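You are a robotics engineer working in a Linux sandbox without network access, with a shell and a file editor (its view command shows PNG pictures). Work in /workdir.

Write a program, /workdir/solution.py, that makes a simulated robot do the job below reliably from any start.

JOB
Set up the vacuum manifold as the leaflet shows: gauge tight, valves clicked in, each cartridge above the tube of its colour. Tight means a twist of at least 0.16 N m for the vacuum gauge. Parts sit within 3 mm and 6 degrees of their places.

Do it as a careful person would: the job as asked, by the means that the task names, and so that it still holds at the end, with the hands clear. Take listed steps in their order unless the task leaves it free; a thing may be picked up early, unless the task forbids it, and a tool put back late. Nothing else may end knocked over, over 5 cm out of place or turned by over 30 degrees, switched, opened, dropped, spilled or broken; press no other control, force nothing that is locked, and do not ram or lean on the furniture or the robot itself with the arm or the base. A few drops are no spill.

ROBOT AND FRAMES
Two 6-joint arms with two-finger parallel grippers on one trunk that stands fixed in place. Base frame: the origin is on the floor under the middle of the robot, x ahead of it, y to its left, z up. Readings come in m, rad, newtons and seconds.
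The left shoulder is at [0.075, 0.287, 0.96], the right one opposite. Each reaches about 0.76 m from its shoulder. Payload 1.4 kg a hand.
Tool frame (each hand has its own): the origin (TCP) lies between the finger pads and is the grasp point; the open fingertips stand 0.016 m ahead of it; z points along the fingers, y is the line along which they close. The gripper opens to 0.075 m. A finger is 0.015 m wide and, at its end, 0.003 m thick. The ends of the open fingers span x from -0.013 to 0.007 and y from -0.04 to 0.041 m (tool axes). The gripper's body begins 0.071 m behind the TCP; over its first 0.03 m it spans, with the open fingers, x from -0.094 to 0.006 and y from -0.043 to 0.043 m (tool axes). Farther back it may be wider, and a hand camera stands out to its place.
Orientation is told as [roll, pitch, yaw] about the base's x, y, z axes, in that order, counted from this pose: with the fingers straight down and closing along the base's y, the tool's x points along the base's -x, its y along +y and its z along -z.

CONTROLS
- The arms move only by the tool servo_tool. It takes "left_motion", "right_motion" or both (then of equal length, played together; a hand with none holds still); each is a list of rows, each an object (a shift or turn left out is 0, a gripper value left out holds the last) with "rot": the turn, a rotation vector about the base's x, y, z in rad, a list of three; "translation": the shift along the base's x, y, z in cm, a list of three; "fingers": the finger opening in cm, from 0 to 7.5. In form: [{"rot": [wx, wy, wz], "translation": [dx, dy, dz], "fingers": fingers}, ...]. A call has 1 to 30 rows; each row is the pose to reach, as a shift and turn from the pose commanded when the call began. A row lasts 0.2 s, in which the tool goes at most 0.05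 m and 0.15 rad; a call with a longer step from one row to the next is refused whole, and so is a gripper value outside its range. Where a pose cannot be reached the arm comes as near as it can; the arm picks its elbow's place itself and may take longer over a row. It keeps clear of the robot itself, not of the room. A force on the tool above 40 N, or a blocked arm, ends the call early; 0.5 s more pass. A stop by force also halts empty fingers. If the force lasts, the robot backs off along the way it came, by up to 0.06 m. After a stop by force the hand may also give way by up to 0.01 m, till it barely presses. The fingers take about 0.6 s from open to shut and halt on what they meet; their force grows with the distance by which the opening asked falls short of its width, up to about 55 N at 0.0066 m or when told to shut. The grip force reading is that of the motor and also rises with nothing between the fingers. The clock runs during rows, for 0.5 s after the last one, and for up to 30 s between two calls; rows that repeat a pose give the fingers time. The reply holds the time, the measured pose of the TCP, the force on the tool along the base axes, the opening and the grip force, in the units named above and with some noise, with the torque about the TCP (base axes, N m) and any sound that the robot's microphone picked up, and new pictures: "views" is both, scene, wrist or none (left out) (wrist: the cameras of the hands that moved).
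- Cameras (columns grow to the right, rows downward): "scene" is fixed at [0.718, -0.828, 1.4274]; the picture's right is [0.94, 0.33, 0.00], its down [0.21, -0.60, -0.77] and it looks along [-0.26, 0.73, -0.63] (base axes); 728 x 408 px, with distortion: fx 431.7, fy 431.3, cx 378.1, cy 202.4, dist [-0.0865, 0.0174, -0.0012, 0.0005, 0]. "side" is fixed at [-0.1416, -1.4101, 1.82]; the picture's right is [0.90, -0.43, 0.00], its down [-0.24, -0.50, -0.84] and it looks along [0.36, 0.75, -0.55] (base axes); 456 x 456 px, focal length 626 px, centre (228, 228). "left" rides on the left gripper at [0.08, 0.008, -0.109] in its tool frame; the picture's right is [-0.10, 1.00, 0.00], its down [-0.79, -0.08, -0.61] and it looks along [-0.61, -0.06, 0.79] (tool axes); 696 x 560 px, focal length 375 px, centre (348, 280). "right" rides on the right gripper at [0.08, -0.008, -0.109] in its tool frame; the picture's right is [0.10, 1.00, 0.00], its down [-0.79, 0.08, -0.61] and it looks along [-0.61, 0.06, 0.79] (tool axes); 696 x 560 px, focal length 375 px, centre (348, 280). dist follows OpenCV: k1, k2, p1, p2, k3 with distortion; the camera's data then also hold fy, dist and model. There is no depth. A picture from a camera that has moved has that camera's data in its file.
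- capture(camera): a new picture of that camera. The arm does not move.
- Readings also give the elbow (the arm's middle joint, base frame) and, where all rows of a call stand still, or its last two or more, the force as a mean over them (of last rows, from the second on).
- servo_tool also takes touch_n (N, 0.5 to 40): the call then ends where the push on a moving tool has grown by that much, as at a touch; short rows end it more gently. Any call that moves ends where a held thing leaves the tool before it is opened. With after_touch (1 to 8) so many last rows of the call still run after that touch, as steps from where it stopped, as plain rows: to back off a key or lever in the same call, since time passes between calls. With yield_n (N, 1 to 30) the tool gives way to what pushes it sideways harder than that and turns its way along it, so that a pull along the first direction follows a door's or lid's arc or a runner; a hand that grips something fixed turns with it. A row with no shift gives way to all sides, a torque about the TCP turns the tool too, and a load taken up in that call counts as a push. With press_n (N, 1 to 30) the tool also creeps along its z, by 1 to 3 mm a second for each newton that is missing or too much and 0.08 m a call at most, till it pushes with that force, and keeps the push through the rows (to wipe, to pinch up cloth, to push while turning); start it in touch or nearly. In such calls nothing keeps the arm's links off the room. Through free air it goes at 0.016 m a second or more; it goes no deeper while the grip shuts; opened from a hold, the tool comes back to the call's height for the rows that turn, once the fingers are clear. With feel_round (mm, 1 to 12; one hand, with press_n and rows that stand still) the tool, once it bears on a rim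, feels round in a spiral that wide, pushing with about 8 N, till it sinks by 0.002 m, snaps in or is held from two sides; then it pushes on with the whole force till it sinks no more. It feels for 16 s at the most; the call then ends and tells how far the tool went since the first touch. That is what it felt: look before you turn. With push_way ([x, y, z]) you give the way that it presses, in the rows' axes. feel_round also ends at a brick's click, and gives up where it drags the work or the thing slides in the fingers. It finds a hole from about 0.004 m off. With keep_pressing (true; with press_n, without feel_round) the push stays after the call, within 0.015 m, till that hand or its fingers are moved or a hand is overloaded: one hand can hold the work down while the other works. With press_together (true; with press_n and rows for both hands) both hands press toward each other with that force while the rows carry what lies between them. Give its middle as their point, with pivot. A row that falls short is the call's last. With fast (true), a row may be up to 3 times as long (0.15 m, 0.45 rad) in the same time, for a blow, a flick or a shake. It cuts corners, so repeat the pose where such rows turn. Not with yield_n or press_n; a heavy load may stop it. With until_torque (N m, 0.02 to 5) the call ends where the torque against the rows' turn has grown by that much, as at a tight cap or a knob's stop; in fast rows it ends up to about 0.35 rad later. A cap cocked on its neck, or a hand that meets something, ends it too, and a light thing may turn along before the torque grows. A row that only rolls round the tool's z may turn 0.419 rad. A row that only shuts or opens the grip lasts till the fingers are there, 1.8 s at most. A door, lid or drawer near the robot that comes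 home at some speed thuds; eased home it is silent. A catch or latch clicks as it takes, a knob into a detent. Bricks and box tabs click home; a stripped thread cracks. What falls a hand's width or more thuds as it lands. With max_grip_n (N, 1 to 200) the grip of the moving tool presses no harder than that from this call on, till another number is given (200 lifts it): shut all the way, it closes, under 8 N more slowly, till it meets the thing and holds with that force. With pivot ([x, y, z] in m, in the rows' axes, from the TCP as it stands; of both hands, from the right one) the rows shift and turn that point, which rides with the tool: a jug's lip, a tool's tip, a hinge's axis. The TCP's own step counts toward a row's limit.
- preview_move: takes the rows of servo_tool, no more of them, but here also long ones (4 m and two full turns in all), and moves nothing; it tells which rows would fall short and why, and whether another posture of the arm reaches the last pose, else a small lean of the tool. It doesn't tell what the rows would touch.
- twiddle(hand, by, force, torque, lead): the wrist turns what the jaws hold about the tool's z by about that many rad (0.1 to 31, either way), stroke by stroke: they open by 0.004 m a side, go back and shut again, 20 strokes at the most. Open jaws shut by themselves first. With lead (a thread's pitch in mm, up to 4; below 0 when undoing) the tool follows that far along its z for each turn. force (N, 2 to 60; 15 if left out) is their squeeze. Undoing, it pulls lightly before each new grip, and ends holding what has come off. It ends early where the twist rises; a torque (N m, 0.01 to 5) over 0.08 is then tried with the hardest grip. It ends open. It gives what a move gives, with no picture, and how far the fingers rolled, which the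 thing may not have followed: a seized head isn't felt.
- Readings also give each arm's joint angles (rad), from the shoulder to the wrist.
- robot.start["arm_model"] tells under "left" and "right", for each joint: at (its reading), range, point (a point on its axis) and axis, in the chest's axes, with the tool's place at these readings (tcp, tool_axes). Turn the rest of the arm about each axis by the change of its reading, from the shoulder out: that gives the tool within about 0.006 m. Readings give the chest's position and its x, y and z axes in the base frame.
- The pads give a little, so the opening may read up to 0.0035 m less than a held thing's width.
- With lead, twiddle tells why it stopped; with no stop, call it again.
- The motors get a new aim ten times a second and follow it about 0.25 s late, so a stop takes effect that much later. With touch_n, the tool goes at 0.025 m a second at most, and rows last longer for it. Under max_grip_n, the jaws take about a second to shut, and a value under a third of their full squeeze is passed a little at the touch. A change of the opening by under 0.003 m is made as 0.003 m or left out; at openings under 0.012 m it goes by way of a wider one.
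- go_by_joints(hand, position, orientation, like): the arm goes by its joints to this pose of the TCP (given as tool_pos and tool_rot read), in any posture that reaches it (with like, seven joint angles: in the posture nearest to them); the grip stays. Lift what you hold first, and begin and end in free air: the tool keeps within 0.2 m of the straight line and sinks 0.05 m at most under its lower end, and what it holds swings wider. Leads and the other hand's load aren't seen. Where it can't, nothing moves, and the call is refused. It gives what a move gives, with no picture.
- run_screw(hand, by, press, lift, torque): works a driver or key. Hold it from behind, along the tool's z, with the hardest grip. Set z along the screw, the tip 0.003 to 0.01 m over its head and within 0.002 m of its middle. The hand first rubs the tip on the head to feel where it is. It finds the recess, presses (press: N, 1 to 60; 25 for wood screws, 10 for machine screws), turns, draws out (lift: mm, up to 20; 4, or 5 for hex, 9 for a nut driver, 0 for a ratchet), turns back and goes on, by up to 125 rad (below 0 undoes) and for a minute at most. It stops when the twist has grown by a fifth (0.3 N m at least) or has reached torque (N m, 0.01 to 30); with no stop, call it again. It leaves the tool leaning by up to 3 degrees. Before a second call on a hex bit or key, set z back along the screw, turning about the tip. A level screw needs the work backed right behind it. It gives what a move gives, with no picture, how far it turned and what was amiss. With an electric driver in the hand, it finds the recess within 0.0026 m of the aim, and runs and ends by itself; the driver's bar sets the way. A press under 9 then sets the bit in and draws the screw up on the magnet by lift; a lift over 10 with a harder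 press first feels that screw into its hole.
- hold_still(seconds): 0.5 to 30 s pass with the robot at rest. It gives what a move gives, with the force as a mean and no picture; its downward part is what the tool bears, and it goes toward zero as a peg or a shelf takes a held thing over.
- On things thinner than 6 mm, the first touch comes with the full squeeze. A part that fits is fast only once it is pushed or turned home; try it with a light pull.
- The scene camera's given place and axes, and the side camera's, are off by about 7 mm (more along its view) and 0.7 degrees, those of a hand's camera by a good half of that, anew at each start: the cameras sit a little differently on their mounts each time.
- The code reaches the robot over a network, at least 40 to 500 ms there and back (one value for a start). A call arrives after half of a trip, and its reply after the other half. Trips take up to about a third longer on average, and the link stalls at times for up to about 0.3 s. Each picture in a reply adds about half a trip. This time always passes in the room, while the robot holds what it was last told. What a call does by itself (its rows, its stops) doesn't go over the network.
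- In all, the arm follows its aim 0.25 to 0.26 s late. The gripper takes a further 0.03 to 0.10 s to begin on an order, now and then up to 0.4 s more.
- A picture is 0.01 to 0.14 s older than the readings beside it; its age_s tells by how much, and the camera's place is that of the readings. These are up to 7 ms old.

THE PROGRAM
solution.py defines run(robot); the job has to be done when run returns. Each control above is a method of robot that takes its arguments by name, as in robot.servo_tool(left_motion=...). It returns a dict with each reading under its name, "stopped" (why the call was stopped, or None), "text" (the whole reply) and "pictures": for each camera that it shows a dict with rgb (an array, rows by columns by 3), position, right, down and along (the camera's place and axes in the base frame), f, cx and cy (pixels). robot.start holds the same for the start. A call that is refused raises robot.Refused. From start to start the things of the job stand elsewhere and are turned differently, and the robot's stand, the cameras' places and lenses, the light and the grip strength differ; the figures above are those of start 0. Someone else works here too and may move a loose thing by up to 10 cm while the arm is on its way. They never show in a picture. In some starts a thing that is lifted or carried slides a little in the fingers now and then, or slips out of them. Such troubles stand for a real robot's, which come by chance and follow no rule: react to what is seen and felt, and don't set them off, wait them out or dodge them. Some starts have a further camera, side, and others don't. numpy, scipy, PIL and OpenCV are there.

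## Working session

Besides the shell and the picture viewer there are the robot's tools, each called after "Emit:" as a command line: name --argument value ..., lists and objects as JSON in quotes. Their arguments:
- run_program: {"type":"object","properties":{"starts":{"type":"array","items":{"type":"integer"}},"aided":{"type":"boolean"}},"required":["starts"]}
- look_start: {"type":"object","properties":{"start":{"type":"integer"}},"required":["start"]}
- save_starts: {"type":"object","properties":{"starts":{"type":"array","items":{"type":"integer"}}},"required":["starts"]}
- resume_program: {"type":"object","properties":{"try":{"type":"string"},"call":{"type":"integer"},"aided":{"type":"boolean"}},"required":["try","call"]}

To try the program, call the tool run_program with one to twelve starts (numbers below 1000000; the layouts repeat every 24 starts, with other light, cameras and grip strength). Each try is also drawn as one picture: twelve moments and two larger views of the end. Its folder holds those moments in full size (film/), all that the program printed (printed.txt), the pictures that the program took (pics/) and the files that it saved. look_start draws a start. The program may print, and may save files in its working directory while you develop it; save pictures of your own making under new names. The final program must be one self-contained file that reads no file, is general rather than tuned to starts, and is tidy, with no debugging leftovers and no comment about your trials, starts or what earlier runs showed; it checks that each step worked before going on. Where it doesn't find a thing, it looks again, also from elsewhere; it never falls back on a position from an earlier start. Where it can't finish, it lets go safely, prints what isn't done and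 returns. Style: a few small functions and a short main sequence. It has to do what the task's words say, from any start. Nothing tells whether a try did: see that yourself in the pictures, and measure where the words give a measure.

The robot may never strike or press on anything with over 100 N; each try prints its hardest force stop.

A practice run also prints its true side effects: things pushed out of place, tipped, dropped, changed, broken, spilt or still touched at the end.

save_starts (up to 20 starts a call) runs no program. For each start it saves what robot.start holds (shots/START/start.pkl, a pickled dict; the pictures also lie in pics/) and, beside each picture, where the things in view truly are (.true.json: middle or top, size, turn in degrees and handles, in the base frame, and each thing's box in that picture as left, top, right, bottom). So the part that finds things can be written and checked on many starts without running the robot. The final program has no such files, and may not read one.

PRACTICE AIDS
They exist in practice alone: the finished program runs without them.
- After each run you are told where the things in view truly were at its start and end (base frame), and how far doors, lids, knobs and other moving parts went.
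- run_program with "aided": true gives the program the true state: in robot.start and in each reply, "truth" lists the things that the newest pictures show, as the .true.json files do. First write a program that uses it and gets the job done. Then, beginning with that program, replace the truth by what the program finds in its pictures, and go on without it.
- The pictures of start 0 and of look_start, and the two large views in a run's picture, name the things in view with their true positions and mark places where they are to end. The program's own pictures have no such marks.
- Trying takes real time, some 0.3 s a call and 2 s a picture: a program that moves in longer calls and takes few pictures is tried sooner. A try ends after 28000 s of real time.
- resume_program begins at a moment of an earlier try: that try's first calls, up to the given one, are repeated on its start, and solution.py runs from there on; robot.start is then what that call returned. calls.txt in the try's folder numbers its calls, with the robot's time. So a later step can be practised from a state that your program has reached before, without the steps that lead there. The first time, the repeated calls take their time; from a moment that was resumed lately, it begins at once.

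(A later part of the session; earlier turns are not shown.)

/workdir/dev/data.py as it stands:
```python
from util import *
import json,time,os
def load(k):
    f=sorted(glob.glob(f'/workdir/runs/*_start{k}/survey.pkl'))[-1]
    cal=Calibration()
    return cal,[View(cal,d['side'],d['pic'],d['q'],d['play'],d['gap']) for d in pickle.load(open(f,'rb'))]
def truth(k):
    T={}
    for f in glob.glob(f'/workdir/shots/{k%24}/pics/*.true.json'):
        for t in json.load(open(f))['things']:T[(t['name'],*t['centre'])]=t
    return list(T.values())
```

```bash
cd /workdir; cat src/i_handling.py
```

```text
# ---------------------------------------------------------------- taking up

IN_HAND = np.array([0.002, 0.0005, 0.002, 0.02, 0.06, 0.02])
LEAST_MATCH, LIGHT_GRIP, FULL_GRIP = 0.4, 25, 200


def plan_for(bench, part, goal):
    """The easiest plan that brings a part to the goal, or None; and all the ways to take it up."""
    for pick_limit, limit in (5, 8), (25, 14):
        ways = picks(bench, part, pick_limit)
        if plan := finish(ways, part.shape, goal, limit):
            break
    return plan, ways


def spot(bench, arm, part):
    """Fits a part to a close look; gives the motion from where it was thought to be."""
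    before, parts = part.pose, bench.assembly(part)
    bench.refit(arm, views := [bench.look(arm)], parts)
    log("spot", part.match, part.seen, (part.pose - before)[:3, 3] / MM, np.degrees(rotvec(part.pose @ inv(before))), views=views, things=parts)
    if best_match(parts) < LEAST_MATCH:
        part.local = part.local @ inv(part.pose) @ before
        if len(parts) == 1:
            part.lose()
        raise Astray(f"the {part.shape.name} isn't where it was")
    return part.pose @ inv(before)


def approach(bench, part, plan):
    """Brings the hand to a part as planned, by a look from close by; gives its station there."""
    if any(arm.held for arm in bench.arms):
        raise NoWay("a hand is still full")
    arm, pick = plan.room.arm, plan.pick
    log("plan", part.shape.name, arm.side, plan.cost, plan.hold.point / MM, plan.hold.cost, plan.pick.cost)
    bench.tries[part, arm, plan.hold.cost] += 1
    arm.opening, arm.heard = min(pick.opening, OPEN), ""
    bench.travel(arm, arm.reach(pick.tool @ shift(z=-BACK)))
    moved = spot(bench, arm, part)
    tool = moved @ pick.tool
    if norm((tool - pick.tool)[:3, 3]) > 12 * MM or norm(rotvec(moved)) > 0.25:
        raise Trouble(f"the {part.shape.name} lies otherwise than it seemed")
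    arm.glide(tool @ shift(z=-BACK / 2), calm=False)
    arm.settle(tool, 1.5 * MM)
    return pick._replace(tool=tool, part=moved @ pick.part)


def grasp(bench, part, plan, force):
    arm, pick = plan.room.arm, approach(bench, part, plan)
    arm.grip(0, force)
    log("grip", arm.gap / MM, (arm.pose - pick.tool)[:3, 3] / MM)
    if abs(arm.gap - plan.hold.width) > 4 * MM:
        let_go(arm, pick.opening)
        raise Trouble(f"the grip on the {part.shape.name} failed")
    return arm, pick


def let_go(arm, opening):
    """Opens the hand where it is, without strain, and draws it back."""
    tool, arm.droop = arm.pose, np.zeros(6)
    arm.glide(tool, calm=False)
    arm.grip(opening)
    arm.glide(tool @ shift(z=-BACK), calm=False)


def lift(bench, arm):
    arm.glide(shift(z=rise_from(bench.things, arm.held.pose)) @ arm.pose, calm=False)


def take(bench, part, plan):
    arm, part.source = grasp(bench, part, plan, FULL_GRIP if part.shape in (RACK, COVER) else LIGHT_GRIP)
    part.local, part.holder, part.doubt, arm.held = inv(plan.hold.grip), arm, IN_HAND, part
    lift(bench, arm)
    bench.refit(arm, views := [bench.look(arm)], [])
    log("in hand", arm.gap / MM, part.match, part.seen, (part.local - inv(plan.hold.grip))[:3, 3] / MM, np.degrees(rotvec(part.local @ plan.hold.grip)), views=views, things=[part])
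    return arm


def fetch(bench, shape, goal):
    """Takes up a loose part of this shape in a way that suits the goal; gives the arm."""
    for arm in bench.arms:
        if arm.held and arm.held.shape is shape:
            return arm
    for _ in range(4):
        options = []
        for part in sorted(bench.loose(shape), key=lambda part: sum(bench.tries[key] for key in bench.tries if part in key)):
            plan, ways = plan_for(bench, part, goal)
            if plan:
                return take(bench, part, plan)
            options.append((ways[0].cost if ways else np.inf, part, ways))
        relocate(bench, *min(options, key=COST)[1:])
    raise Trouble(f"no grip on the {shape.name} suits its place")


# ---------------------------------------------------------------- putting in

ASIDE = np.vstack([np.zeros(3), 1.5 * MM * circle(6)])
PROUD = {GAUGE: 4.3 * MM}
TILTS = (-5, 40, 1, 1), (-5, 18, 1, 1), (4, 18, 1, 1), (4, 6, 1, 0), (2, -23, 1, 0), (0, -25, 0, 0)


def put_station(bench, arm, goal):
    """How the arm gets what it holds to the goal, if need be with a squeeze; or None."""
    grip = inv(arm.held.local)
    station_in = partial(station, shape=arm.held.shape, pose=goal, hold=Hold(0, grip, grip[:3, 3], arm.gap), limit=np.inf)
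    return station_in(bench.room(arm, PARK)) or station_in(bench.room(arm, PARK, squeeze=2 * MM))


def way_in(room, put, depth):
    """The tool poses that take the held part through its seat's mouth. The rack goes in rolled, its far end first."""
    arm, grip, ways = room.arm, inv(put.part) @ put.tool, []
    far = -np.sign(grip[0, 3])
    for roll in (0.45, -0.45) if arm.held.shape is RACK else ():
        poses = [put.part @ shift(far * x * MM, 0, depth + z * MM) @ turn(y=0.1 * far * dipped) @ turn(x=roll * rolled) @ grip
                 for x, z, rolled, dipped in TILTS]
        postures = [arm.solve(pose) for pose in poses]
        if all(posture is not None and room.gaps(posture, arm.gap).min() > 0 for posture in postures):
            ways.append((-min(arm.leeway(posture).min() for posture in postures), poses))
    return min(ways, key=COST)[1] if ways else [shift(z=depth + z * MM) @ put.tool for z in (2.5, -1)]


def landmarks(base):
    """The things by which a seat is found in the pictures."""
    things = [base.holder, base] if base.shape is VALVE else [base]
    for thing, doubt in zip(things, (KNOWN, SNUG)):
        thing.doubt = doubt
    return things


def line_up(bench, arm, base, seat, depth):
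    """Brings the held part over its seat, by the cameras of both hands; gives the tool's station, or None."""
    part, other, marks = arm.held, bench.other(arm), landmarks(base)
    if not (put := put_station(bench, arm, base.pose @ seat)):
        raise NoWay(f"the {part.shape.name} lies badly in the hand")
    seat, rise, over = inv(base.pose) @ put.part, rise_from(bench.things, put.part), shift(z=depth + 12 * MM)
    poses = shift(z=rise) @ put.tool, put.tool, put.tool @ shift(z=-BACK), *way_in(bench.room(arm, PARK), put, depth)[::4]
    coming = [arm.reach(pose) for pose in poses]
    bench.travel(arm, coming[0])
    arm.glide(over @ put.tool)
    foot = part.shape.skin[part.shape.skin[:, 2] < 30 * MM]
    mouth = np.vstack([apply(shift(z=z) @ put.part, foot[::1 + len(foot) // 20]) for z in (0, depth)])
    bench.observe(other, mouth, coming, mouth.mean(0) - (arm.pose @ MOUNTS[arm.side])[:3, 3], (part, *marks))
    for _ in range(4):
        bench.refit(arm, views := [bench.look(arm), bench.look(other)], marks)
        tool, miss = base.pose @ seat @ inv(part.local), inv(over @ base.pose @ seat) @ part.pose
        log("line up", part.match, [mark.match for mark in marks], miss[:3, 3] / MM, np.degrees(rotvec(miss)), "vs plan", (tool - put.tool)[:3, 3] / MM, views=views, things=[part, *marks])
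        if marks[0].match < LEAST_MATCH:
            raise Astray(f"the {marks[0].shape.name} isn't where it was")
        if part.match < 0.3:
            raise NoWay(f"it isn't clear how the {part.shape.name} lies in the hand")
        if norm((tool - put.tool)[:3, 3]) > 12 * MM or norm(rotvec(tool @ inv(put.tool))) > 0.15:
            break
        if norm(miss[:3, 3]) < 3 * MM:
            return put._replace(tool=tool, part=base.pose @ seat)
        arm.settle(over @ tool, 1.5 * MM)
    return None


def lower(bench, arm, put, depth, asides):
    """Lowers the held part into its seat, a little aside each time that it catches; tells whether it is in."""
    def sinks(poses, height):
        for way, push in (poses, None), (poses[-1:], (-2 * UP, arm.held.local[:3, 3])):
            arm.glide(*way, push=push, step=4 * MM)
            log("  lowered", height / MM, bool(push), (arm.held.pose - put.part)[:3, 3] / MM, np.degrees(rotvec(arm.held.pose @ inv(put.part))))
            if (arm.held.pose - put.part)[2, 3] < height - 2 * MM * (not push):
                return True
        return False

    path = way_in(bench.room(arm), put, depth)
    inside = min(depth - 2.2 * MM, (path[-1] - put.tool)[2, 3] + 5 * MM)
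    for aside in asides:
        first, *onward, last = [shift(*aside) @ pose for pose in (*path, shift(z=-MM) @ put.tool)]
        arm.settle(first, 0.8 * MM)
        if sinks(onward, inside) and sinks([last], PROUD.get(arm.held.shape, MM) + 2 * MM):
            return True
        arm.glide(shift(z=depth + 5 * MM) @ last, calm=False)
    arm.glide(shift(z=depth + 12 * MM) @ put.tool)
    return False


def insert(bench, arm, base, seat, depth):
    """Puts the held part into a seat of that depth; gives the tool's station."""
    for spread in 1, 1, 2, 2:
        if (put := line_up(bench, arm, base, seat, depth)) and lower(bench, arm, put, depth, spread * ASIDE):
            return put
    raise NoWay(f"the {arm.held.shape.name} doesn't go in")


# ---------------------------------------------------------------- setting aside

SPARE_AREA = np.array([[0.31, -0.46], [0.60, 0.44]])


def spare_places(bench, part, keep_clear=()):
    """Free places for a part, those first where it lies best for the next grip."""
    others = [thing for thing in bench.things if thing is not part] + list(keep_clear)
    if part.shape in TUBES:
        slots = (bench.loose(STAND)[0].pose @ slot for slot in SLOTS)
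        yield from (slot for slot in slots if overlap(Thing(part.shape, slot), others) < 0.4)
        return
    heights = np.array([thing.pose[2, 3] - TABLE + thing.shape.bounds[1, 2] * max(thing.pose[2, 2], 0.2) for thing in others])
    needs, places = 15 * MM + heights.clip(max=0.11) * (0.1 if part.shape in (COVER, RACK) else 0.7), []
    for x, y, yaw in bench.random.uniform((*SPARE_AREA[0], -np.pi), (*SPARE_AREA[1], np.pi), (3000, 3)):
        out = min((np.array([x, y, 0.96]) - shoulder(side) for side in SIGN), key=norm)
        best = bench.kit[KIT.index(TANK)].pose[:3, 0] if part.shape in (COVER, RACK) else unit(out)
        awry = 0 if part.shape is GAUGE else 1 - best @ turn(z=yaw)[:3, 0]
        places.append((4 * awry + ((norm(out) - 0.38) / 0.1) ** 2, shift(x, y) @ turn(z=yaw) @ resting(part.shape)))
    for _, place in sorted(places, key=COST):
        points = apply(place, part.shape.skin[::3])
        inside = (points[:, :2] > SPARE_AREA[0] - 20 * MM).all() and (points[:, :2] < SPARE_AREA[1] + 20 * MM).all()
        if inside and all(other.distance(points, need).min() >= need for other, need in zip(others, needs)):
            yield place


def set_down(bench, arm, places):
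    """Leaves what the arm holds at the first of the places that it can reach, or else where it came from."""
    part = arm.held
    put = next((put for put in map(partial(put_station, bench, arm), places) if put and put.cost < 12), part.source)
    if part.shape in TUBES and put is not part.source:
        stand = bench.loose(STAND)[0]
        put = insert(bench, arm, stand, inv(stand.pose) @ put.part, 16 * MM)
    else:
        bench.travel(arm, arm.reach(shift(z=rise_from(bench.things, put.part)) @ put.tool))
        bench.refit(arm, [bench.look(arm)], [])
        arm.glide(put.tool if put is part.source else put.part @ inv(part.local))
    part.local, part.holder, arm.held = put.part, None, None
    let_go(arm, put.opening)
    log("set down", part.shape.name, part.centre)


def sweeps(bench, part):
    """Paths of the fingertips that sweep a lying part into freer room, the best first."""
    ways = []
    for way in circle(16):
        ghosts = [Thing(part.shape, shift(*length * MM * way) @ part.pose) for length in (15, 30, 45)]
        gaps = [min(separation(ghost, other) for other in bench.things) for ghost in ghosts]
        astray = norm(ghosts[-1].centre[:2] - ghosts[-1].centre[:2].clip(*SPARE_AREA))
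        back = MM * np.sum(part.distance(part.centre - np.outer(np.arange(50) * MM, way)) < 0) - 2 * MM
        foot, top = part.centre * (1, 1, 0) + (TABLE + 3 * MM) * UP, 2 * (part.centre[2] - TABLE) * UP
        if min(gaps) > 0:
            cost = 15 * MM * abs(way @ part.pose[:3, 2]) + astray - min(gaps[-1], 30 * MM)
            ways.append((cost, np.array([foot + top - back * way, foot + (8 * MM - back) * way, foot + (36 * MM - back) * way])))
    return [path for _, path in sorted(ways, key=COST)]


def sweep(bench, part):
    """Sweeps a small part out of a nook with the shut fingertips."""
    part.lose()
    rooms = [bench.room(arm, PARK) for arm in bench.arms]
    leans = sorted(bench.random.uniform((-0.6, -0.6, -np.pi), (0.6, 0.6, np.pi), (150, 3)), key=lambda lean: norm(lean[:2]))
    for path, (x, y, yaw), room in itertools.product(sweeps(bench, part)[:5], leans, rooms):
        tools = [shift(*tip) @ turn(x, y) @ turn(z=yaw) @ DOWN @ shift(z=-16 * MM) for tip in path]
        if all(strain(room.arm, tool, 0) < 3 and crowding(room, tool, 2 * MM, 0) < 3 for tool in tools):
            pick = approach(bench, part, Plan(0, room, Hold(0, None, path[0], 0), Station(0, tools[0], 2 * MM, part.pose, 0), None))
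            tools = [shift(*(pick.tool - tools[0])[:2, 3]) @ tool for tool in tools]
            room.arm.glide(*tools[1:], step=3 * MM)
            room.arm.glide(tools[-1] @ shift(z=-BACK), calm=False)
            part.local = shift(*(path[2] - path[0])[:2]) @ part.pose
            log("swept", part.shape.name, path[2] - path[0])
            return


def relocate(bench, part, ways, keep_clear=()):
    """Moves a part to where it is out of the way and easier to take."""
    for place in spare_places(bench, part, keep_clear) if ways else ():
        if plan := finish(ways, part.shape, place, ways[0].cost + 5):
            return set_down(bench, take(bench, part, plan), itertools.chain([place], spare_places(bench, part, keep_clear)))
    if part.shape not in (COVER, RACK) and part.centre[2] < TABLE + 18 * MM:
        sweep(bench, part)
    raise Astray(f"no hand gets at the {part.shape.name}")


# ---------------------------------------------------------------- sliding the tank

WORK_DISTANCE, NEAR_ENOUGH, FEET = 0.40, 25 * MM, 116 * MM


def inspect(bench, tank):
    """Looks at the tank and at all that is mounted on it with both cameras."""
    parts = bench.assembly(tank)
    points = np.vstack([apply(part.pose, part.shape.skin[::60]) for part in parts])
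    for arm in bench.arms:
        bench.observe(arm, points, but=parts)
    before, views = tank.local, [bench.look(arm) for arm in bench.arms]
    for reaches in (12, 8, 5, 3, 2, 1.5), (35, 25, 18, 12, 8, 5, 3, 2, 1.5):
        bench.refit(bench.arms[0], views, parts, reaches)
        log("inspect", tank.pose[:2, 3], np.degrees(heading(tank.pose[:3, 0])), (tank.pose - before)[:2, 3] / MM, [(part.shape.name[:7], round(part.match, 2), part.seen) for part in parts], views=views, things=parts)
        if best_match(parts) > 0.55:
            break
    if best_match(parts) < LEAST_MATCH:
        tank.local = before
        raise Astray("the tank isn't where it was")
    for part in parts:
        if part.shape in CARTRIDGES and part.seen > 20 and part.match < 0.25:
            part.lose()
            raise Astray(f"the {part.shape.name} has left its valve")


def slide(bench, arm, tank, goal, force, opening):
    """Slides the tank, which the hand grips or touches, over the table to the goal."""
    start = arm.pose
    end = goal @ inv(tank.pose) @ start
    way = (end - start)[:3, 3]
    try:
        arm.glide(end, calm=False, push=(force * unit(way), np.zeros(3)), step=5 * MM)
    finally:
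        tank.local = blend(tank.pose, goal, (arm.pose - start)[:3, 3] @ way / (way @ way))
    log("slid", way / MM, (arm.pose - start)[:3, 3] / MM, np.degrees(rotvec(arm.pose @ inv(start))))
    let_go(arm, opening)
    inspect(bench, tank)


def draw_near(bench, tank):
    """Draws the open tank towards the robot, so that the hands reach its top and the parts behind it."""
    stands = [thing for thing in bench.things if thing.shape is STAND]
    ghosts = (Thing(TANK, shift(x=-way) @ tank.pose) for way in np.arange(0, tank.pose[0, 3] - WORK_DISTANCE, 5 * MM))
    lane = list(itertools.takewhile(lambda ghost: all(separation(stand, ghost) > 8 * MM for stand in stands), ghosts))
    if len(lane) * 5 * MM < NEAR_ENOUGH or any(thing.shape is COVER and thing.holder for thing in bench.kit):
        return
    lane, bench.home = lane[::-6], tank.pose if bench.home is None else bench.home
    for part in [thing for thing in bench.things if thing.shape in (*SLIM, GAUGE, COVER) and not thing.holder]:
        need = (8 if part.shape is COVER else 22) * MM
        if separation(part, lane[0]) < need or min(separation(part, ghost) for ghost in lane) < 6 * MM:
            relocate(bench, part, picks(bench, part, 25), lane)
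    if not (plan := plan_for(bench, tank, lane[0].pose)[0]):
        raise Astray("no hand gets at the tank")
    bench.travel(bench.other(plan.room.arm), PARK)
    arm, pick = grasp(bench, tank, plan, FULL_GRIP)
    slide(bench, arm, tank, lane[0].pose, 9.5, pick.opening)


def separation(one, other):
    return other.distance(apply(one.pose, one.shape.skin)).min()


def touches(end, front):
    """The ways to set the shut fingertips before one end of the tank's front wall."""
    point = np.array([100 * end, 47.5 * front, 50]) * MM
    before = shift(*point) @ turn(z=-front * np.pi / 2) @ shift(x=-10 * MM)
    return [Hold(2 * yaw ** 2 + (lean - 1.2) ** 2, before @ turn(z=yaw) @ turn(y=-lean) @ DOWN @ turn(z=spin) @ shift(z=-16 * MM), point, 0)
            for yaw in (0, -0.4, 0.4, -0.8, 0.8) for lean in (0.5, 0.7, 0.9, 1.1) for spin in (0, -0.8, 0.8, -1.57, 1.57)]


def push_end(bench, tank, end, front, step):
    """Pushes one end of the tank away by a step; the tank turns about its other feet."""
    pivot = tank.pose @ shift(x=-end * FEET)
    motion = pivot @ turn(z=-end * front * step / (2 * FEET)) @ inv(pivot)
    plans = [(plan.cost + strain(plan.room.arm, motion @ plan.pick.tool, 0), plan) for plan in picks(bench, tank, 25, touches(end, front))]
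    cost, plan = min(plans, key=COST, default=(np.inf, None))
    if cost == np.inf:
        raise Astray("no hand gets at the tank")
    bench.travel(bench.other(plan.room.arm), PARK)
    arm, pick = plan.room.arm, approach(bench, tank, plan._replace(pick=plan.pick._replace(opening=2 * MM)))
    arm.glide(shift(*-10 * MM * front * tank.pose[:3, 1]) @ pick.tool, calm=False)
    slide(bench, arm, tank, motion @ tank.pose, 6, pick.opening)


def push_back(bench):
    """Walks the tank back to where it stood, one end at a time."""
    for _ in range(8) if bench.home is not None else ():
        tank, front = bench.loose(TANK)[0], -np.sign(bench.home[0, 1])
        misses = {end: front * apply(inv(bench.home) @ tank.pose, (end * FEET, 0, 0))[1] for end in (1, -1)}
        end = max(misses, key=misses.get)
        log("push back", misses[1] / MM, misses[-1] / MM, (tank.pose - bench.home)[:2, 3] / MM)
        if misses[end] < NEAR_ENOUGH:
            return
        push_end(bench, tank, end, front, min(misses[end] - 5 * MM, misses[end] - misses[-end] + 45 * MM))
```

```bash
cd /workdir; cat dev/harness.py dev/lg.sh dev/fv.py dev/mm.py dev/job.py; for k in 0 3 4 5 6 7 11 12 14 19; do echo "== $k"; grep -E "TROUBLE|END" runs/036_start$k/log.txt | cut -c1-150; done
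```

```text
from data import *
import traceback
class Proxy:
    def __init__(s,robot):s._r=robot;s.last=robot.start;s.n=0;s.start=robot.start;s.Refused=robot.Refused
    def __getattr__(s,name):
        f=getattr(s._r,name)
        def call(**k):
            r=f(**k);s.n+=1;s.last=r if 't' in r else s.last
            if r.get('stopped'):log('STOP',r['stopped'])
            for l in r['text'].split('\n'):
                if l.startswith('heard'):log('  ',l)
            return r
        return call
def which(robot):
    p=np.r_[robot.start['left_tool_pos'],robot.start['right_tool_pos']]
    return min(range(24),key=lambda k:norm(p-np.r_[(d:=pickle.load(open(f'/workdir/shots/{k}/start.pkl','rb')))['left_tool_pos'],d['right_tool_pos']]))
def stocked(robot,k):
    cal,B=undump(f'/workdir/dev/x{k}.pkl')
    b=Bench(robot);b.calibration.values=cal.values;b.surveys=1
    for t in B:
        i=next(i for i,o in enumerate(b.kit) if o.shape is t.shape and o.lost);b.kit[i]=t
    return b
T0=time.time();CUR={}
def fmt(x):
    if isinstance(x,np.ndarray):return '['+' '.join('%g'%v for v in np.round(x,3 if np.abs(x).max()<1 else 1))+']'
    if isinstance(x,(list,tuple)):return '('+' '.join(map(fmt,x))+')'
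    return '%g'%round(float(x),3 if abs(x)<.1 else 2) if isinstance(x,(float,np.floating)) else str(x)
def log(*a,views=None,things=None,stock=None,trouble=None):
    r=CUR['robot'];b=CUR['bench']
    line=' '.join(map(fmt,('[%d %ds %ds %ds]'%(r.n,getattr(r,'last',{}).get('t',0),time.time()-T0,time.process_time()),*a)))
    if trouble:line+=' @ '+'<'.join(f.name for f in traceback.extract_tb(trouble.__traceback__)[::-1])
    open('log.txt','a').write(line+'\n')
    if views:
        ims=[overlay(v,things,s=620,others=b.things,pad=25) for v in views];cv2.imwrite('o%04d.jpg'%r.n,mont(ims,2))
    if stock:
        cv2.imwrite('stock%04d.jpg'%r.n,ortho(stock,b.things,box=(.78,.2,.58,-.6),g=.0015))
core.log=log
def keep(name,*extra):
    b,r=CUR['bench'],CUR['robot'];dump((b,r.n),'ck%04d.pkl'%r.n);log('CHECKPOINT',name,*extra)
core.keep=keep
def begin(robot,ck=None,stock=False):
    """fresh start (with stored stock), or a resumed one"""
    t=robot.start.get('t',-1);robot=Proxy(robot)
    if ck:b,robot.n=undump(glob.glob('/workdir/runs/%s_*/ck%s.pkl'%tuple(ck.split('/')))[0],robot)
    elif t==0:b=stocked(robot,which(robot)) if stock else Bench(robot)
    else:
        for f in sorted(glob.glob('/workdir/runs/*/ck*.pkl'),reverse=True):
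            try:b,n=undump(f,robot)
            except Exception:continue
            if min(abs(a.reply['t']-t) for a in b.arms)<1e-6 and all(norm(np.subtract(a.reply[a.side+'_tool_pos'],robot.start[a.side+'_tool_pos']))<.004 for a in b.arms):break
        else:raise Exception('no checkpoint')
        robot.n=n;print('from',f)
    CUR.update(bench=b,robot=robot);cv2.setNumThreads(1)
    return b
_refit=Bench.refit
def refit(b,arm,views,things,*a,**k):
    if CUR.get('record',1):dump((b,arm,views,things,CUR['robot'].last.get('truth')),'fit%04d.pkl'%CUR['robot'].n)
    return _refit(b,arm,views,things,*a,**k)
Bench.refit=refit
_survey=Bench.survey
def survey(b):
    v=_survey(b)
    if CUR.get('record',1):dump((b,v),'sv%04d.pkl'%CUR['robot'].n)
    return v
Bench.survey=survey
def tru(name,near=None,cam='scene'):
    r=CUR['robot'];T=[t for t in r.capture(camera=cam).get('truth',[]) if name in t['name']]
    if near is not None:T=sorted(T,key=lambda t:norm(t['centre']-near))[:1]
    return [(t['centre'],t['yaw'],t['tilt']) for t in T]
def brief(r):
    return ' | '.join(l for l in r['text'].split('\n') if not any(k in l for k in('joint angles','elbow','chest','tool_rot','tool_pos')))
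# lg.sh RUNDIR-GLOB [from call] [to call] [extra grep -v]
cut -c1-330 /workdir/runs/$1/log.txt | grep -v -e settle -e CHECKP ${4:+-E -e "$4"} | sed 's/^\[\([0-9]*\) \([0-9]*s\) [0-9]*s [0-9]*s\]/\1/; s/\([0-9]\.[0-9]\)[0-9]*\([] ]\)/\1\2/3g; s/-0\.0\b/0/g; s/0\.0\b/0/g' | awk -v a=${2:-0} -v b=${3:-99999} '$1>=a && $1<=b'
"""fv.py cols width run:call:... -> full pictures with all things overlaid"""
from data import *
core.log=lambda *a,**k:0
ims=[]
for a in sys.argv[3:]:
    r,*cs=a.split(':')
    for c in cs:
        b,arm,views,things,tr=undump(glob.glob('/workdir/runs/%s/fit%04d.pkl'%(r,int(c)))[0])
        b.refit(arm,views,things)
        for v in views:
            if arm.held:arm.held.holder=views[0]
            w=int(sys.argv[2]);i=overlay(v,b.things,box=(0,0,696,560),s=w/696,gain=1.4);cv2.putText(i,c,(3,14),0,.5,(0,255,255));ims.append(i)
save(ims,int(sys.argv[1]))
"""mm.py cols width run:call ... -> v/a.png (each overlay half scaled)"""
import cv2,numpy as np,sys,glob
from mont import mont
ims=[]
for a in sys.argv[3:]:
    r,*cs=a.split(':')
    for c in cs:
        i=cv2.imread(glob.glob('/workdir/runs/%s/o%04d.jpg'%(r,int(c)))[0]);w=i.shape[1]//2
        for h in i[:,:w],i[:,w:]:
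            k=np.argwhere(h.max(2)>12)
            if len(k)>2000:
                h=h[:k[:,0].max()+1,:k[:,1].max()+1];s=int(sys.argv[2])/max(h.shape[:2]);h=cv2.resize(h,None,fx=s,fy=s,interpolation=cv2.INTER_AREA);cv2.putText(h,c,(3,14),0,.5,(0,255,255));ims.append(h)
cv2.imwrite('/workdir/v/a.png',mont(ims,int(sys.argv[1])))
from harness import *
def tasks(b):
    for task in ((look_round,) if not b.surveys else ())+(assemble,empty_hands,push_back,park):persist(b,task)
    log('END',[t.shape.name for t in b.kit if not t.fast and t.shape not in (TANK,STAND,LEAFLET)])
def run(robot):tasks(begin(robot))
== 0
[380 968s 1649s 169s] TROUBLE Astray the valve isn't where it was @ spot<approach<grasp<take<fetch<mount<assemble<persist
[549 1426s 2288s 267s] TROUBLE Astray the valve isn't where it was @ spot<approach<grasp<take<fetch<mount<assemble<persist
[799 2052s 3224s 336s] TROUBLE Trouble something holds the right arm back @ settle<approach<grasp<take<fetch<mount<assemble<persist
[801 2058s 3234s 340s] TROUBLE Astray the blue cartridge isn't where it was @ spot<approach<grasp<take<fetch<mount<assemble<persist
[854 2195s 3399s 358s] TROUBLE NoWay the right arm can't reach that far @ reach<glide<settle<approach<grasp<take<fetch<mount<assemble<persist
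[856 2200s 3408s 360s] TROUBLE Astray the blue cartridge isn't where it was @ spot<approach<grasp<take<fetch<mount<assemble<persist
[904 2327s 3552s 376s] TROUBLE NoWay the right arm can't reach that far @ reach<glide<approach<grasp<take<fetch<mount<assemble<persist
[911 2343s 3572s 379s] TROUBLE Trouble something holds the right arm back @ settle<approach<grasp<take<fetch<mount<assemble<persist
[918 2365s 3595s 382s] TROUBLE Trouble something holds the right arm back @ settle<approach<grasp<take<fetch<mount<assemble<persist
[953 2457s 3784s 398s] TROUBLE Trouble something holds the right arm back @ settle<approach<push_end<push_back<persist
[976 2523s 3917s 408s] TROUBLE Trouble something holds the right arm back @ settle<approach<push_end<push_back<persist
[1009 2615s 4091s 424s] END (blue cartridge purple cartridge)
== 3
[211 574s 1051s 125s] TROUBLE Astray the cover isn't where it was @ spot<approach<grasp<take<relocate<fetch<mount<assemble<persist
[271 753s 1232s 157s] TROUBLE Astray the tank isn't where it was @ line_up<insert<mount<assemble<persist
[683 1873s 2828s 244s] TROUBLE Astray the green cartridge isn't where it was @ spot<approach<grasp<take<fetch<mount<assemble<persist
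[740 2030s 3004s 261s] TROUBLE Astray the green cartridge has slipped out of the hand @ play_rows<glide<lift<take<fetch<mount<assemble<persist
[928 2578s 3812s 341s] END ()
== 4
[97 300s 716s 100s] TROUBLE Astray the tank isn't where it was @ spot<approach<grasp<draw_near<assemble<persist
[287 859s 1333s 141s] TROUBLE Astray the cover isn't where it was @ spot<approach<grasp<take<fetch<mount<assemble<persist
[454 1386s 1997s 179s] TROUBLE Trouble the grip on the valve failed @ grasp<take<fetch<mount<assemble<persist
[886 2707s 3892s 296s] END ()
== 5
[108 282s 707s 100s] TROUBLE Astray the tank isn't where it was @ spot<approach<grasp<draw_near<assemble<persist
[653 1659s 2543s 205s] TROUBLE Trouble the grip on the yellow cartridge failed @ grasp<take<fetch<mount<assemble<persist
[880 2272s 3479s 277s] END ()
== 6
[332 861s 1487s 138s] TROUBLE Trouble the grip on the valve failed @ grasp<take<fetch<mount<assemble<persist
[425 1127s 1861s 187s] TROUBLE Trouble the grip on the valve failed @ grasp<take<fetch<mount<assemble<persist
[433 1152s 1892s 196s] TROUBLE Trouble the grip on the valve failed @ grasp<take<fetch<mount<assemble<persist
[443 1182s 1928s 205s] TROUBLE Trouble the grip on the valve failed @ grasp<take<fetch<mount<assemble<persist
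[445 1197s 1951s 215s] TROUBLE Astray the valve isn't where it was @ spot<approach<grasp<take<fetch<mount<assemble<persist
[831 2189s 3423s 329s] TROUBLE Astray the left arm was stopped: stopped in row 8 (left hand): the force on the tool passed its limit at 40 N (the read
[889 2330s 3577s 341s] TROUBLE Astray the left arm was stopped: stopped in row 5 (left hand): the force on the tool passed its limit at 40 N (the read
[989 2579s 3891s 372s] END ()
== 7
[52 147s 528s 91s] TROUBLE Astray the rack isn't where it was @ spot<approach<grasp<take<fetch<mount<assemble<persist
[162 445s 847s 125s] TROUBLE Astray the tank isn't where it was @ spot<approach<grasp<draw_near<assemble<persist
[669 1863s 2772s 248s] TROUBLE NoWay the right arm finds no free way @ travel<line_up<insert<mount<assemble<persist
[705 1960s 2920s 260s] TROUBLE Astray the green cartridge isn't where it was @ spot<approach<grasp<take<fetch<mount<assemble<persist
[870 2421s 3609s 304s] TROUBLE Astray the left arm was stopped: stopped in row 7 (left hand): the force on the tool passed its limit at 40 N (the read
[1016 2838s 4115s 357s] END ()
== 11
[463 1189s 1941s 167s] TROUBLE Trouble the grip on the valve failed @ grasp<take<fetch<mount<assemble<persist
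[473 1217s 1972s 174s] TROUBLE Trouble the grip on the valve failed @ grasp<take<fetch<mount<assemble<persist
[475 1227s 1989s 181s] TROUBLE Astray the valve isn't where it was @ spot<approach<grasp<take<fetch<mount<assemble<persist
[721 1863s 2848s 243s] TROUBLE Trouble something holds the right arm back @ settle<approach<grasp<take<fetch<mount<assemble<persist
[841 2187s 3349s 285s] END ()
== 12
[78 207s 601s 92s] TROUBLE Astray the tank isn't where it was @ spot<approach<grasp<draw_near<assemble<persist
[127 323s 719s 102s] TROUBLE Astray the tank isn't where it was @ spot<approach<grasp<draw_near<assemble<persist
[178 448s 835s 112s] TROUBLE Astray the tank isn't where it was @ spot<approach<grasp<draw_near<assemble<persist
[230 571s 963s 123s] TROUBLE Astray the tank isn't where it was @ spot<approach<grasp<draw_near<assemble<persist
[584 1486s 2200s 204s] TROUBLE Trouble something holds the right arm back @ settle<approach<grasp<take<fetch<mount<assemble<persist
[751 1942s 2890s 241s] TROUBLE Trouble something holds the right arm back @ settle<approach<grasp<take<fetch<mount<assemble<persist
[812 2109s 3173s 277s] TROUBLE Astray no hand gets at the valve @ relocate<fetch<mount<assemble<persist
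[866 2260s 3355s 303s] TROUBLE Astray no hand gets at the valve @ relocate<fetch<mount<assemble<persist
[924 2408s 3518s 322s] TROUBLE Trouble the grip on the valve failed @ grasp<take<fetch<mount<assemble<persist
[931 2427s 3541s 327s] TROUBLE Trouble something holds the right arm back @ settle<approach<grasp<take<fetch<mount<assemble<persist
[987 2562s 3742s 348s] TROUBLE Trouble the grip on the red cartridge failed @ grasp<take<relocate<fetch<mount<assemble<persist
[989 2572s 3761s 355s] TROUBLE Astray the red cartridge isn't where it was @ spot<approach<grasp<take<relocate<fetch<mount<assemble<persist
[1242 3235s 4571s 437s] END ()
== 14
[77 219s 624s 95s] TROUBLE Astray the tank isn't where it was @ spot<approach<grasp<draw_near<assemble<persist
[413 1108s 1741s 154s] TROUBLE Trouble something holds the right arm back @ settle<approach<grasp<take<fetch<mount<assemble<persist
[506 1387s 2146s 205s] TROUBLE Trouble the grip on the valve failed @ grasp<take<fetch<mount<assemble<persist
[513 1416s 2185s 215s] TROUBLE Trouble something holds the right arm back @ settle<approach<grasp<take<fetch<mount<assemble<persist
[520 1452s 2242s 236s] TROUBLE Trouble something holds the right arm back @ settle<approach<grasp<take<fetch<mount<assemble<persist
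[527 1490s 2306s 257s] TROUBLE Trouble something holds the right arm back @ settle<approach<grasp<take<fetch<mount<assemble<persist
[534 1527s 2367s 278s] TROUBLE Trouble something holds the right arm back @ settle<approach<grasp<take<fetch<mount<assemble<persist
[543 1571s 2429s 300s] TROUBLE Trouble the grip on the valve failed @ grasp<take<fetch<mount<assemble<persist
[550 1607s 2479s 317s] TROUBLE Trouble something holds the right arm back @ settle<approach<grasp<take<fetch<mount<assemble<persist
[613 1796s 2755s 344s] END (red cartridge yellow cartridge green cartridge blue cartridge purple cartridge valve valve valve)
== 19
[314 894s 1531s 135s] TROUBLE Astray the left arm was stopped: stopped in row 4 (left hand): the held thing left the tool; the commanded pose is now t
[379 1072s 1711s 144s] TROUBLE Astray the right arm was stopped: stopped in row 15 (right hand): the held thing left the tool; the commanded pose is n
[564 1580s 2357s 183s] TROUBLE NoWay the right arm can't reach that far @ reach<glide<approach<grasp<take<fetch<mount<assemble<persist
[573 1608s 2388s 192s] TROUBLE NoWay the valve lies badly in the hand @ line_up<insert<mount<assemble<persist
[588 1645s 2437s 199s] TROUBLE Astray the valve has slipped out of the hand @ play_rows<look<look<take<fetch<mount<assemble<persist
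[849 2366s 3465s 270s] TROUBLE Astray the purple cartridge isn't where it was @ spot<approach<grasp<take<fetch<mount<assemble<persist
[1025 2896s 4117s 338s] END ()
```

```bash
cd /workdir/dev; export OMP_NUM_THREADS=1; python3 fv.py 3 520 036_start12:78:127 036_start4:97 036_start5:108 036_start7:162 036_start14:77; cd ..; for a in "12 70 80" "4 90 98" "5 100 110" "7 155 163" "14 70 78"; do set -- $a; bash dev/lg.sh 036_start$1 $2 $3; done
```

```text
70   lowered 3 True [1.9 -1.5 -1] [-0.2 -0.3 0]
75 seated rack True 0.84 1471 [1.1 1.7 0.3] [0.8 0 0]
76 plan tank left 0.5 [0 -43.5 88] 0 0.26
78 spot 0.36 499 [-0.049 -0.6 0] [0 0 -0.1]
78 TROUBLE Astray the tank isn't where it was @ spot<approach<grasp<draw_near<assemble<persist
94 set down valve [0.411 -0.433 0.7]
95 plan tank left 0.52 [0 -43.5 88] 0 0.29
97 spot 0.35 468 [0.059 0.3 0] [0 0 -0.1]
97 TROUBLE Astray the tank isn't where it was @ spot<approach<grasp<draw_near<assemble<persist
105 set down valve [0.437 0.339 0.7]
106 plan tank right 0.83 [0 -43.5 88] 0.1 0.47
108 spot 0.37 666 [1.4 -0 -0] [0 0 0.1]
108 TROUBLE Astray the tank isn't where it was @ spot<approach<grasp<draw_near<assemble<persist
159 set down valve [0.41 -0.448 0.7]
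160 plan tank left 0.81 [0 -43.5 88] 0 0.5
162 spot 0.33 507 [0.322 0.5 0] [0 0 -0.4]
162 TROUBLE Astray the tank isn't where it was @ spot<approach<grasp<draw_near<assemble<persist
74 seated rack True 0.8 1461 [0.218 0.8 0.3] [0.8 -0.3 0.3]
75 plan tank right 0.56 [0 -43.5 88] 0 0.28
77 spot 0.28 530 [-0.965 0.1 0] [0 0 0.2]
77 TROUBLE Astray the tank isn't where it was @ spot<approach<grasp<draw_near<assemble<persist
```

View /workdir/v/a.png

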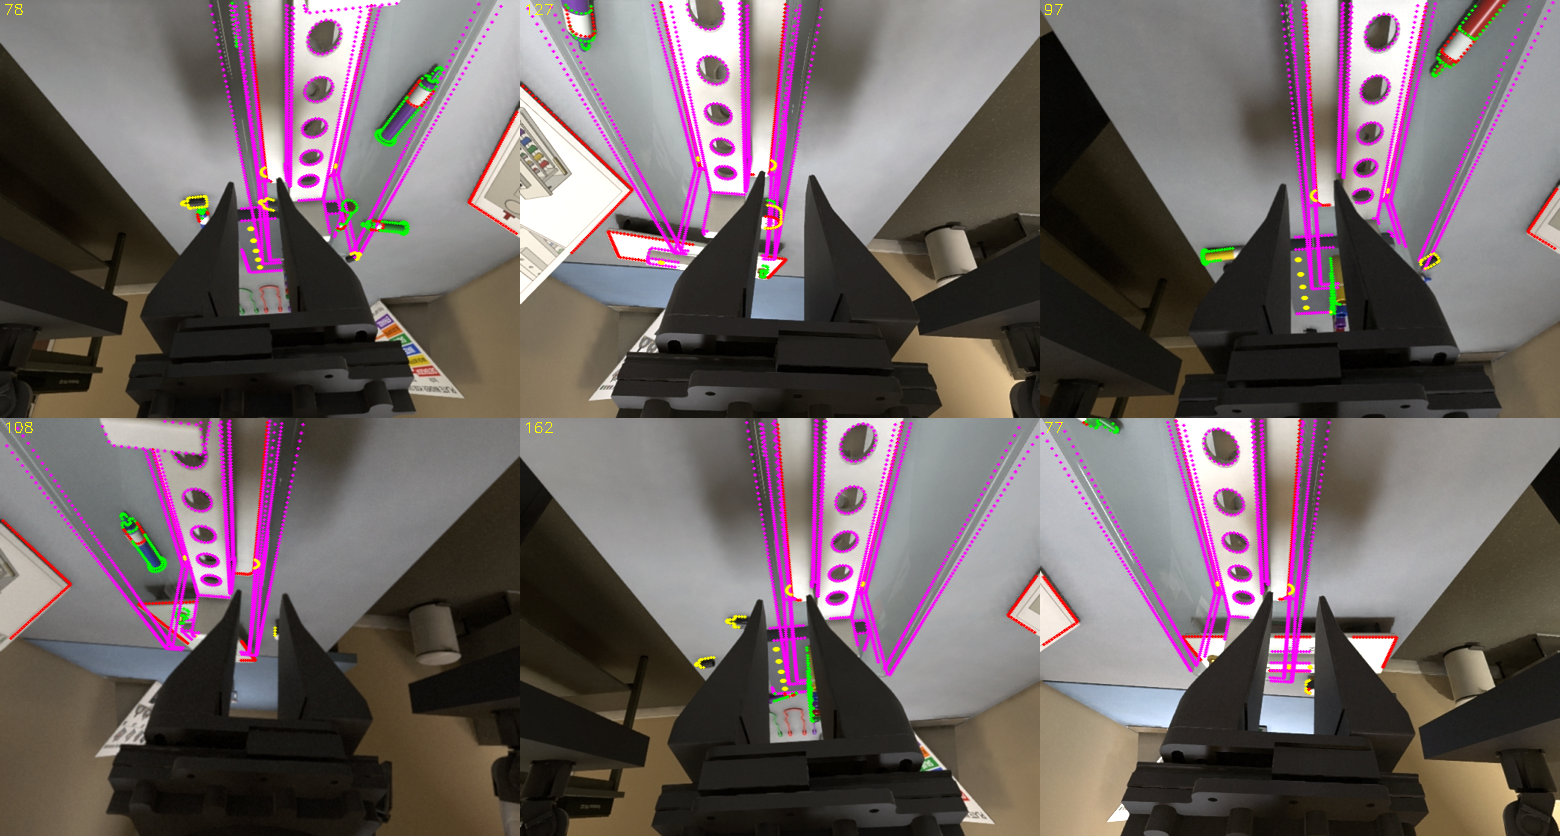

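```bash
cd /workdir; for a in "0 376 430" "0 545 600" "3 205 330" "3 680 800" "4 283 340" "7 48 105" "7 660 760" "19 845 900"; do set -- $a; echo "== $1"; bash dev/lg.sh 036_start$1 $2 $3 "lowered|line up|seated|heard|grip|in hand|stock" | cut -c1-170; done
```

```text
== 0
378 plan valve left 6.85 [0 0 21] 0.86 5.46
380 spot 0.009 58 [4.2 -1.7 0] [-0 -0 0.2]
380 TROUBLE Astray the valve isn't where it was @ spot<approach<grasp<take<fetch<mount<assemble<persist
428 found valve 0.73 [0.536 -0.4 0.7] 0 [-121.7 -705.8 -0]
428 plan valve right 3.23 [0 0 21] 2.94 0.2
430 spot 0.98 57 [1.9 0.7 -0] [0 0 0]
== 0
547 set down valve [0.384 -0.439 0.7]
547 plan valve right 4.4 [0 0 21] 1.15 1.15
549 spot 0.34 63 [0.2 1.3 0] [-0 -0 -2.2]
549 TROUBLE Astray the valve isn't where it was @ spot<approach<grasp<take<fetch<mount<assemble<persist
591 found valve 0.88 [0.38 -0.4 0.7] -0 [-3.6 -2.3 0.1]
591 plan valve right 6.82 [0 0 21] 1.15 1.53
593 spot 1 63 [0.175 0.127 0] [0 0 -0.2]
== 3
209 plan cover left 1.28 [0 0 43] 0 1.12
211 spot 0.14 367 [-2.3 -5 0] [-0 0 -1.6]
211 TROUBLE Astray the cover isn't where it was @ spot<approach<grasp<take<relocate<fetch<mount<assemble<persist
259 found cover 0.86 [0.436 0.3 0.7] 1 [-54.2 -80.3 0.1]
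259 plan cover left 11.3 [-60 0 43] 4 1
262 spot 0.89 303 [0.613 0.2 0] [0 0 0]
271 TROUBLE Astray the tank isn't where it was @ line_up<insert<mount<assemble<persist
313 plan gauge left 0.66 [0 0 22] 0.33 0.13
315 spot 0.71 160 [-0.9 2.2 -0] [0 0 0]
== 3
681 plan green cartridge right 7.13 [0 0 40] 1.65 5.33
683 spot 0.059 167 [1.1 0.7 0] [0 -0 2.4]
683 TROUBLE Astray the green cartridge isn't where it was @ spot<approach<grasp<take<fetch<mount<assemble<persist
733 found green cartridge 0.82 [0.604 -0.3 0.7] 0 [-14.5 5.5 1.1]
733 plan green cartridge right 10.71 [0 0 26] 0.62 6.65
735 spot 0.79 101 [3 -1.5 -0] [0 -0 0.1]
739 STOP stopped in row 3 (right hand): the held thing left the tool; the commanded pose is now the measured one
740 TROUBLE Astray the green cartridge has slipped out of the hand @ play_rows<glide<lift<take<fetch<mount<assemble<persist
788 found green cartridge 0.76 [0.613 -0.3 0.7] 0 [6.9 -2.2 0.3]
788 plan green cartridge right 6.7 [0 0 26] 0.62 1.14
790 spot 0.8 100 [-1.5 0.8 0] [0 0 0.5]
== 4
285 plan cover left 3.15 [-20 0 43] 0.44 1.07
287 spot 0.28 347 [-7.2 6 0.1] [-0 0 -4.4]
287 TROUBLE Astray the cover isn't where it was @ spot<approach<grasp<take<fetch<mount<assemble<persist
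== 7
50 found leaflet 0.99 [0.877 0.1 0.8] 1 [0 0 0]
50 found gauge 0.81 [0.354 0.2 0.7] 1 [0 0 0]
50 found red tube 0.87 [0.528 -0.2 0.7] 1 [0 -0 0]
50 found yellow tube 0.93 [0.529 -0.1 0.7] 1 [0 -0 0]
50 found green tube 0.79 [0.528 -0.2 0.7] 1 [0 -0 0]
50 found blue tube 0.66 [0.528 -0.1 0.7] 1 [0 -0 0]
50 found purple tube 0.69 [0.528 -0.2 0.7] 1 [0 -0 0]
50 found red cartridge 0.85 [0.385 -0.2 0.7] 0 [0 -0 0]
50 found yellow cartridge 0.72 [0.404 -0.2 0.7] 0 [0 -0 0]
50 found green cartridge 0.72 [0.422 -0.2 0.7] 0.3 [0 -0 0]
50 found blue cartridge 0.83 [0.408 -0.3 0.7] 0 [0 -0 0]
50 found purple cartridge 0.83 [0.469 -0.3 0.7] 0 [0 -0 0]
50 found valve 0.96 [0.355 -0.1 0.7] -0 [0 -0 0]
50 found valve 0.95 [0.408 0 0.7] -0 [0 -0 0]
50 found valve 0.92 [0.534 -0.3 0.7] -0 [0 -0 0]
50 found valve 0.88 [0.436 0 0.7] 0 [0 -0 0]
50 found valve 0.78 [0.339 0 0.7] 0 [0 -0 0]
50 plan rack left 0.39 [-95 0 80] 0.18 0.077
52 spot 0.12 852 [-1.2 1.9 0] [0 0 0.1]
52 TROUBLE Astray the rack isn't where it was @ spot<approach<grasp<take<fetch<mount<assemble<persist
== 7
661 spot 0.73 106 [0.653 0.1 0] [0 0 0.5]
669 TROUBLE NoWay the right arm finds no free way @ travel<line_up<insert<mount<assemble<persist
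676 set down yellow cartridge [0.428 -0.455 0.7]
676 plan yellow cartridge right 5.1 [0 0 26] 1.15 1.85
678 spot 0.88 114 [1.9 -0.3 0] [0 0 -8.7]
697   press 8
703 plan green cartridge right 2.43 [0 0 26] 0.62 0.25
705 spot 0.1 121 [-2 4 0] [0 -0 1.5]
705 TROUBLE Astray the green cartridge isn't where it was @ spot<approach<grasp<take<fetch<mount<assemble<persist
752 found green cartridge 0.74 [0.454 -0.4 0.7] 0 [32.5 -208.3 -6.4]
752 plan green cartridge right 3.06 [0 0 40] 1.12 0.074
754 spot 0.72 111 [2.2 -2.5 -0] [-0 0 0]
== 19
847 plan purple cartridge right 3.55 [0 0 26] 1.65 0.66
849 spot 0.02 159 [1.2 -1.3 0] [-0 -0 0.6]
849 TROUBLE Astray the purple cartridge isn't where it was @ spot<approach<grasp<take<fetch<mount<assemble<persist
897 found purple cartridge 0.68 [0.603 -0.1 0.7] 0 [1.8 64.4 -3.5]
897 plan purple cartridge right 6.46 [0 0 40] 2.15 3.34
899 spot 0.81 172 [0.431 -0.8 0] [0 0 0.1]
```

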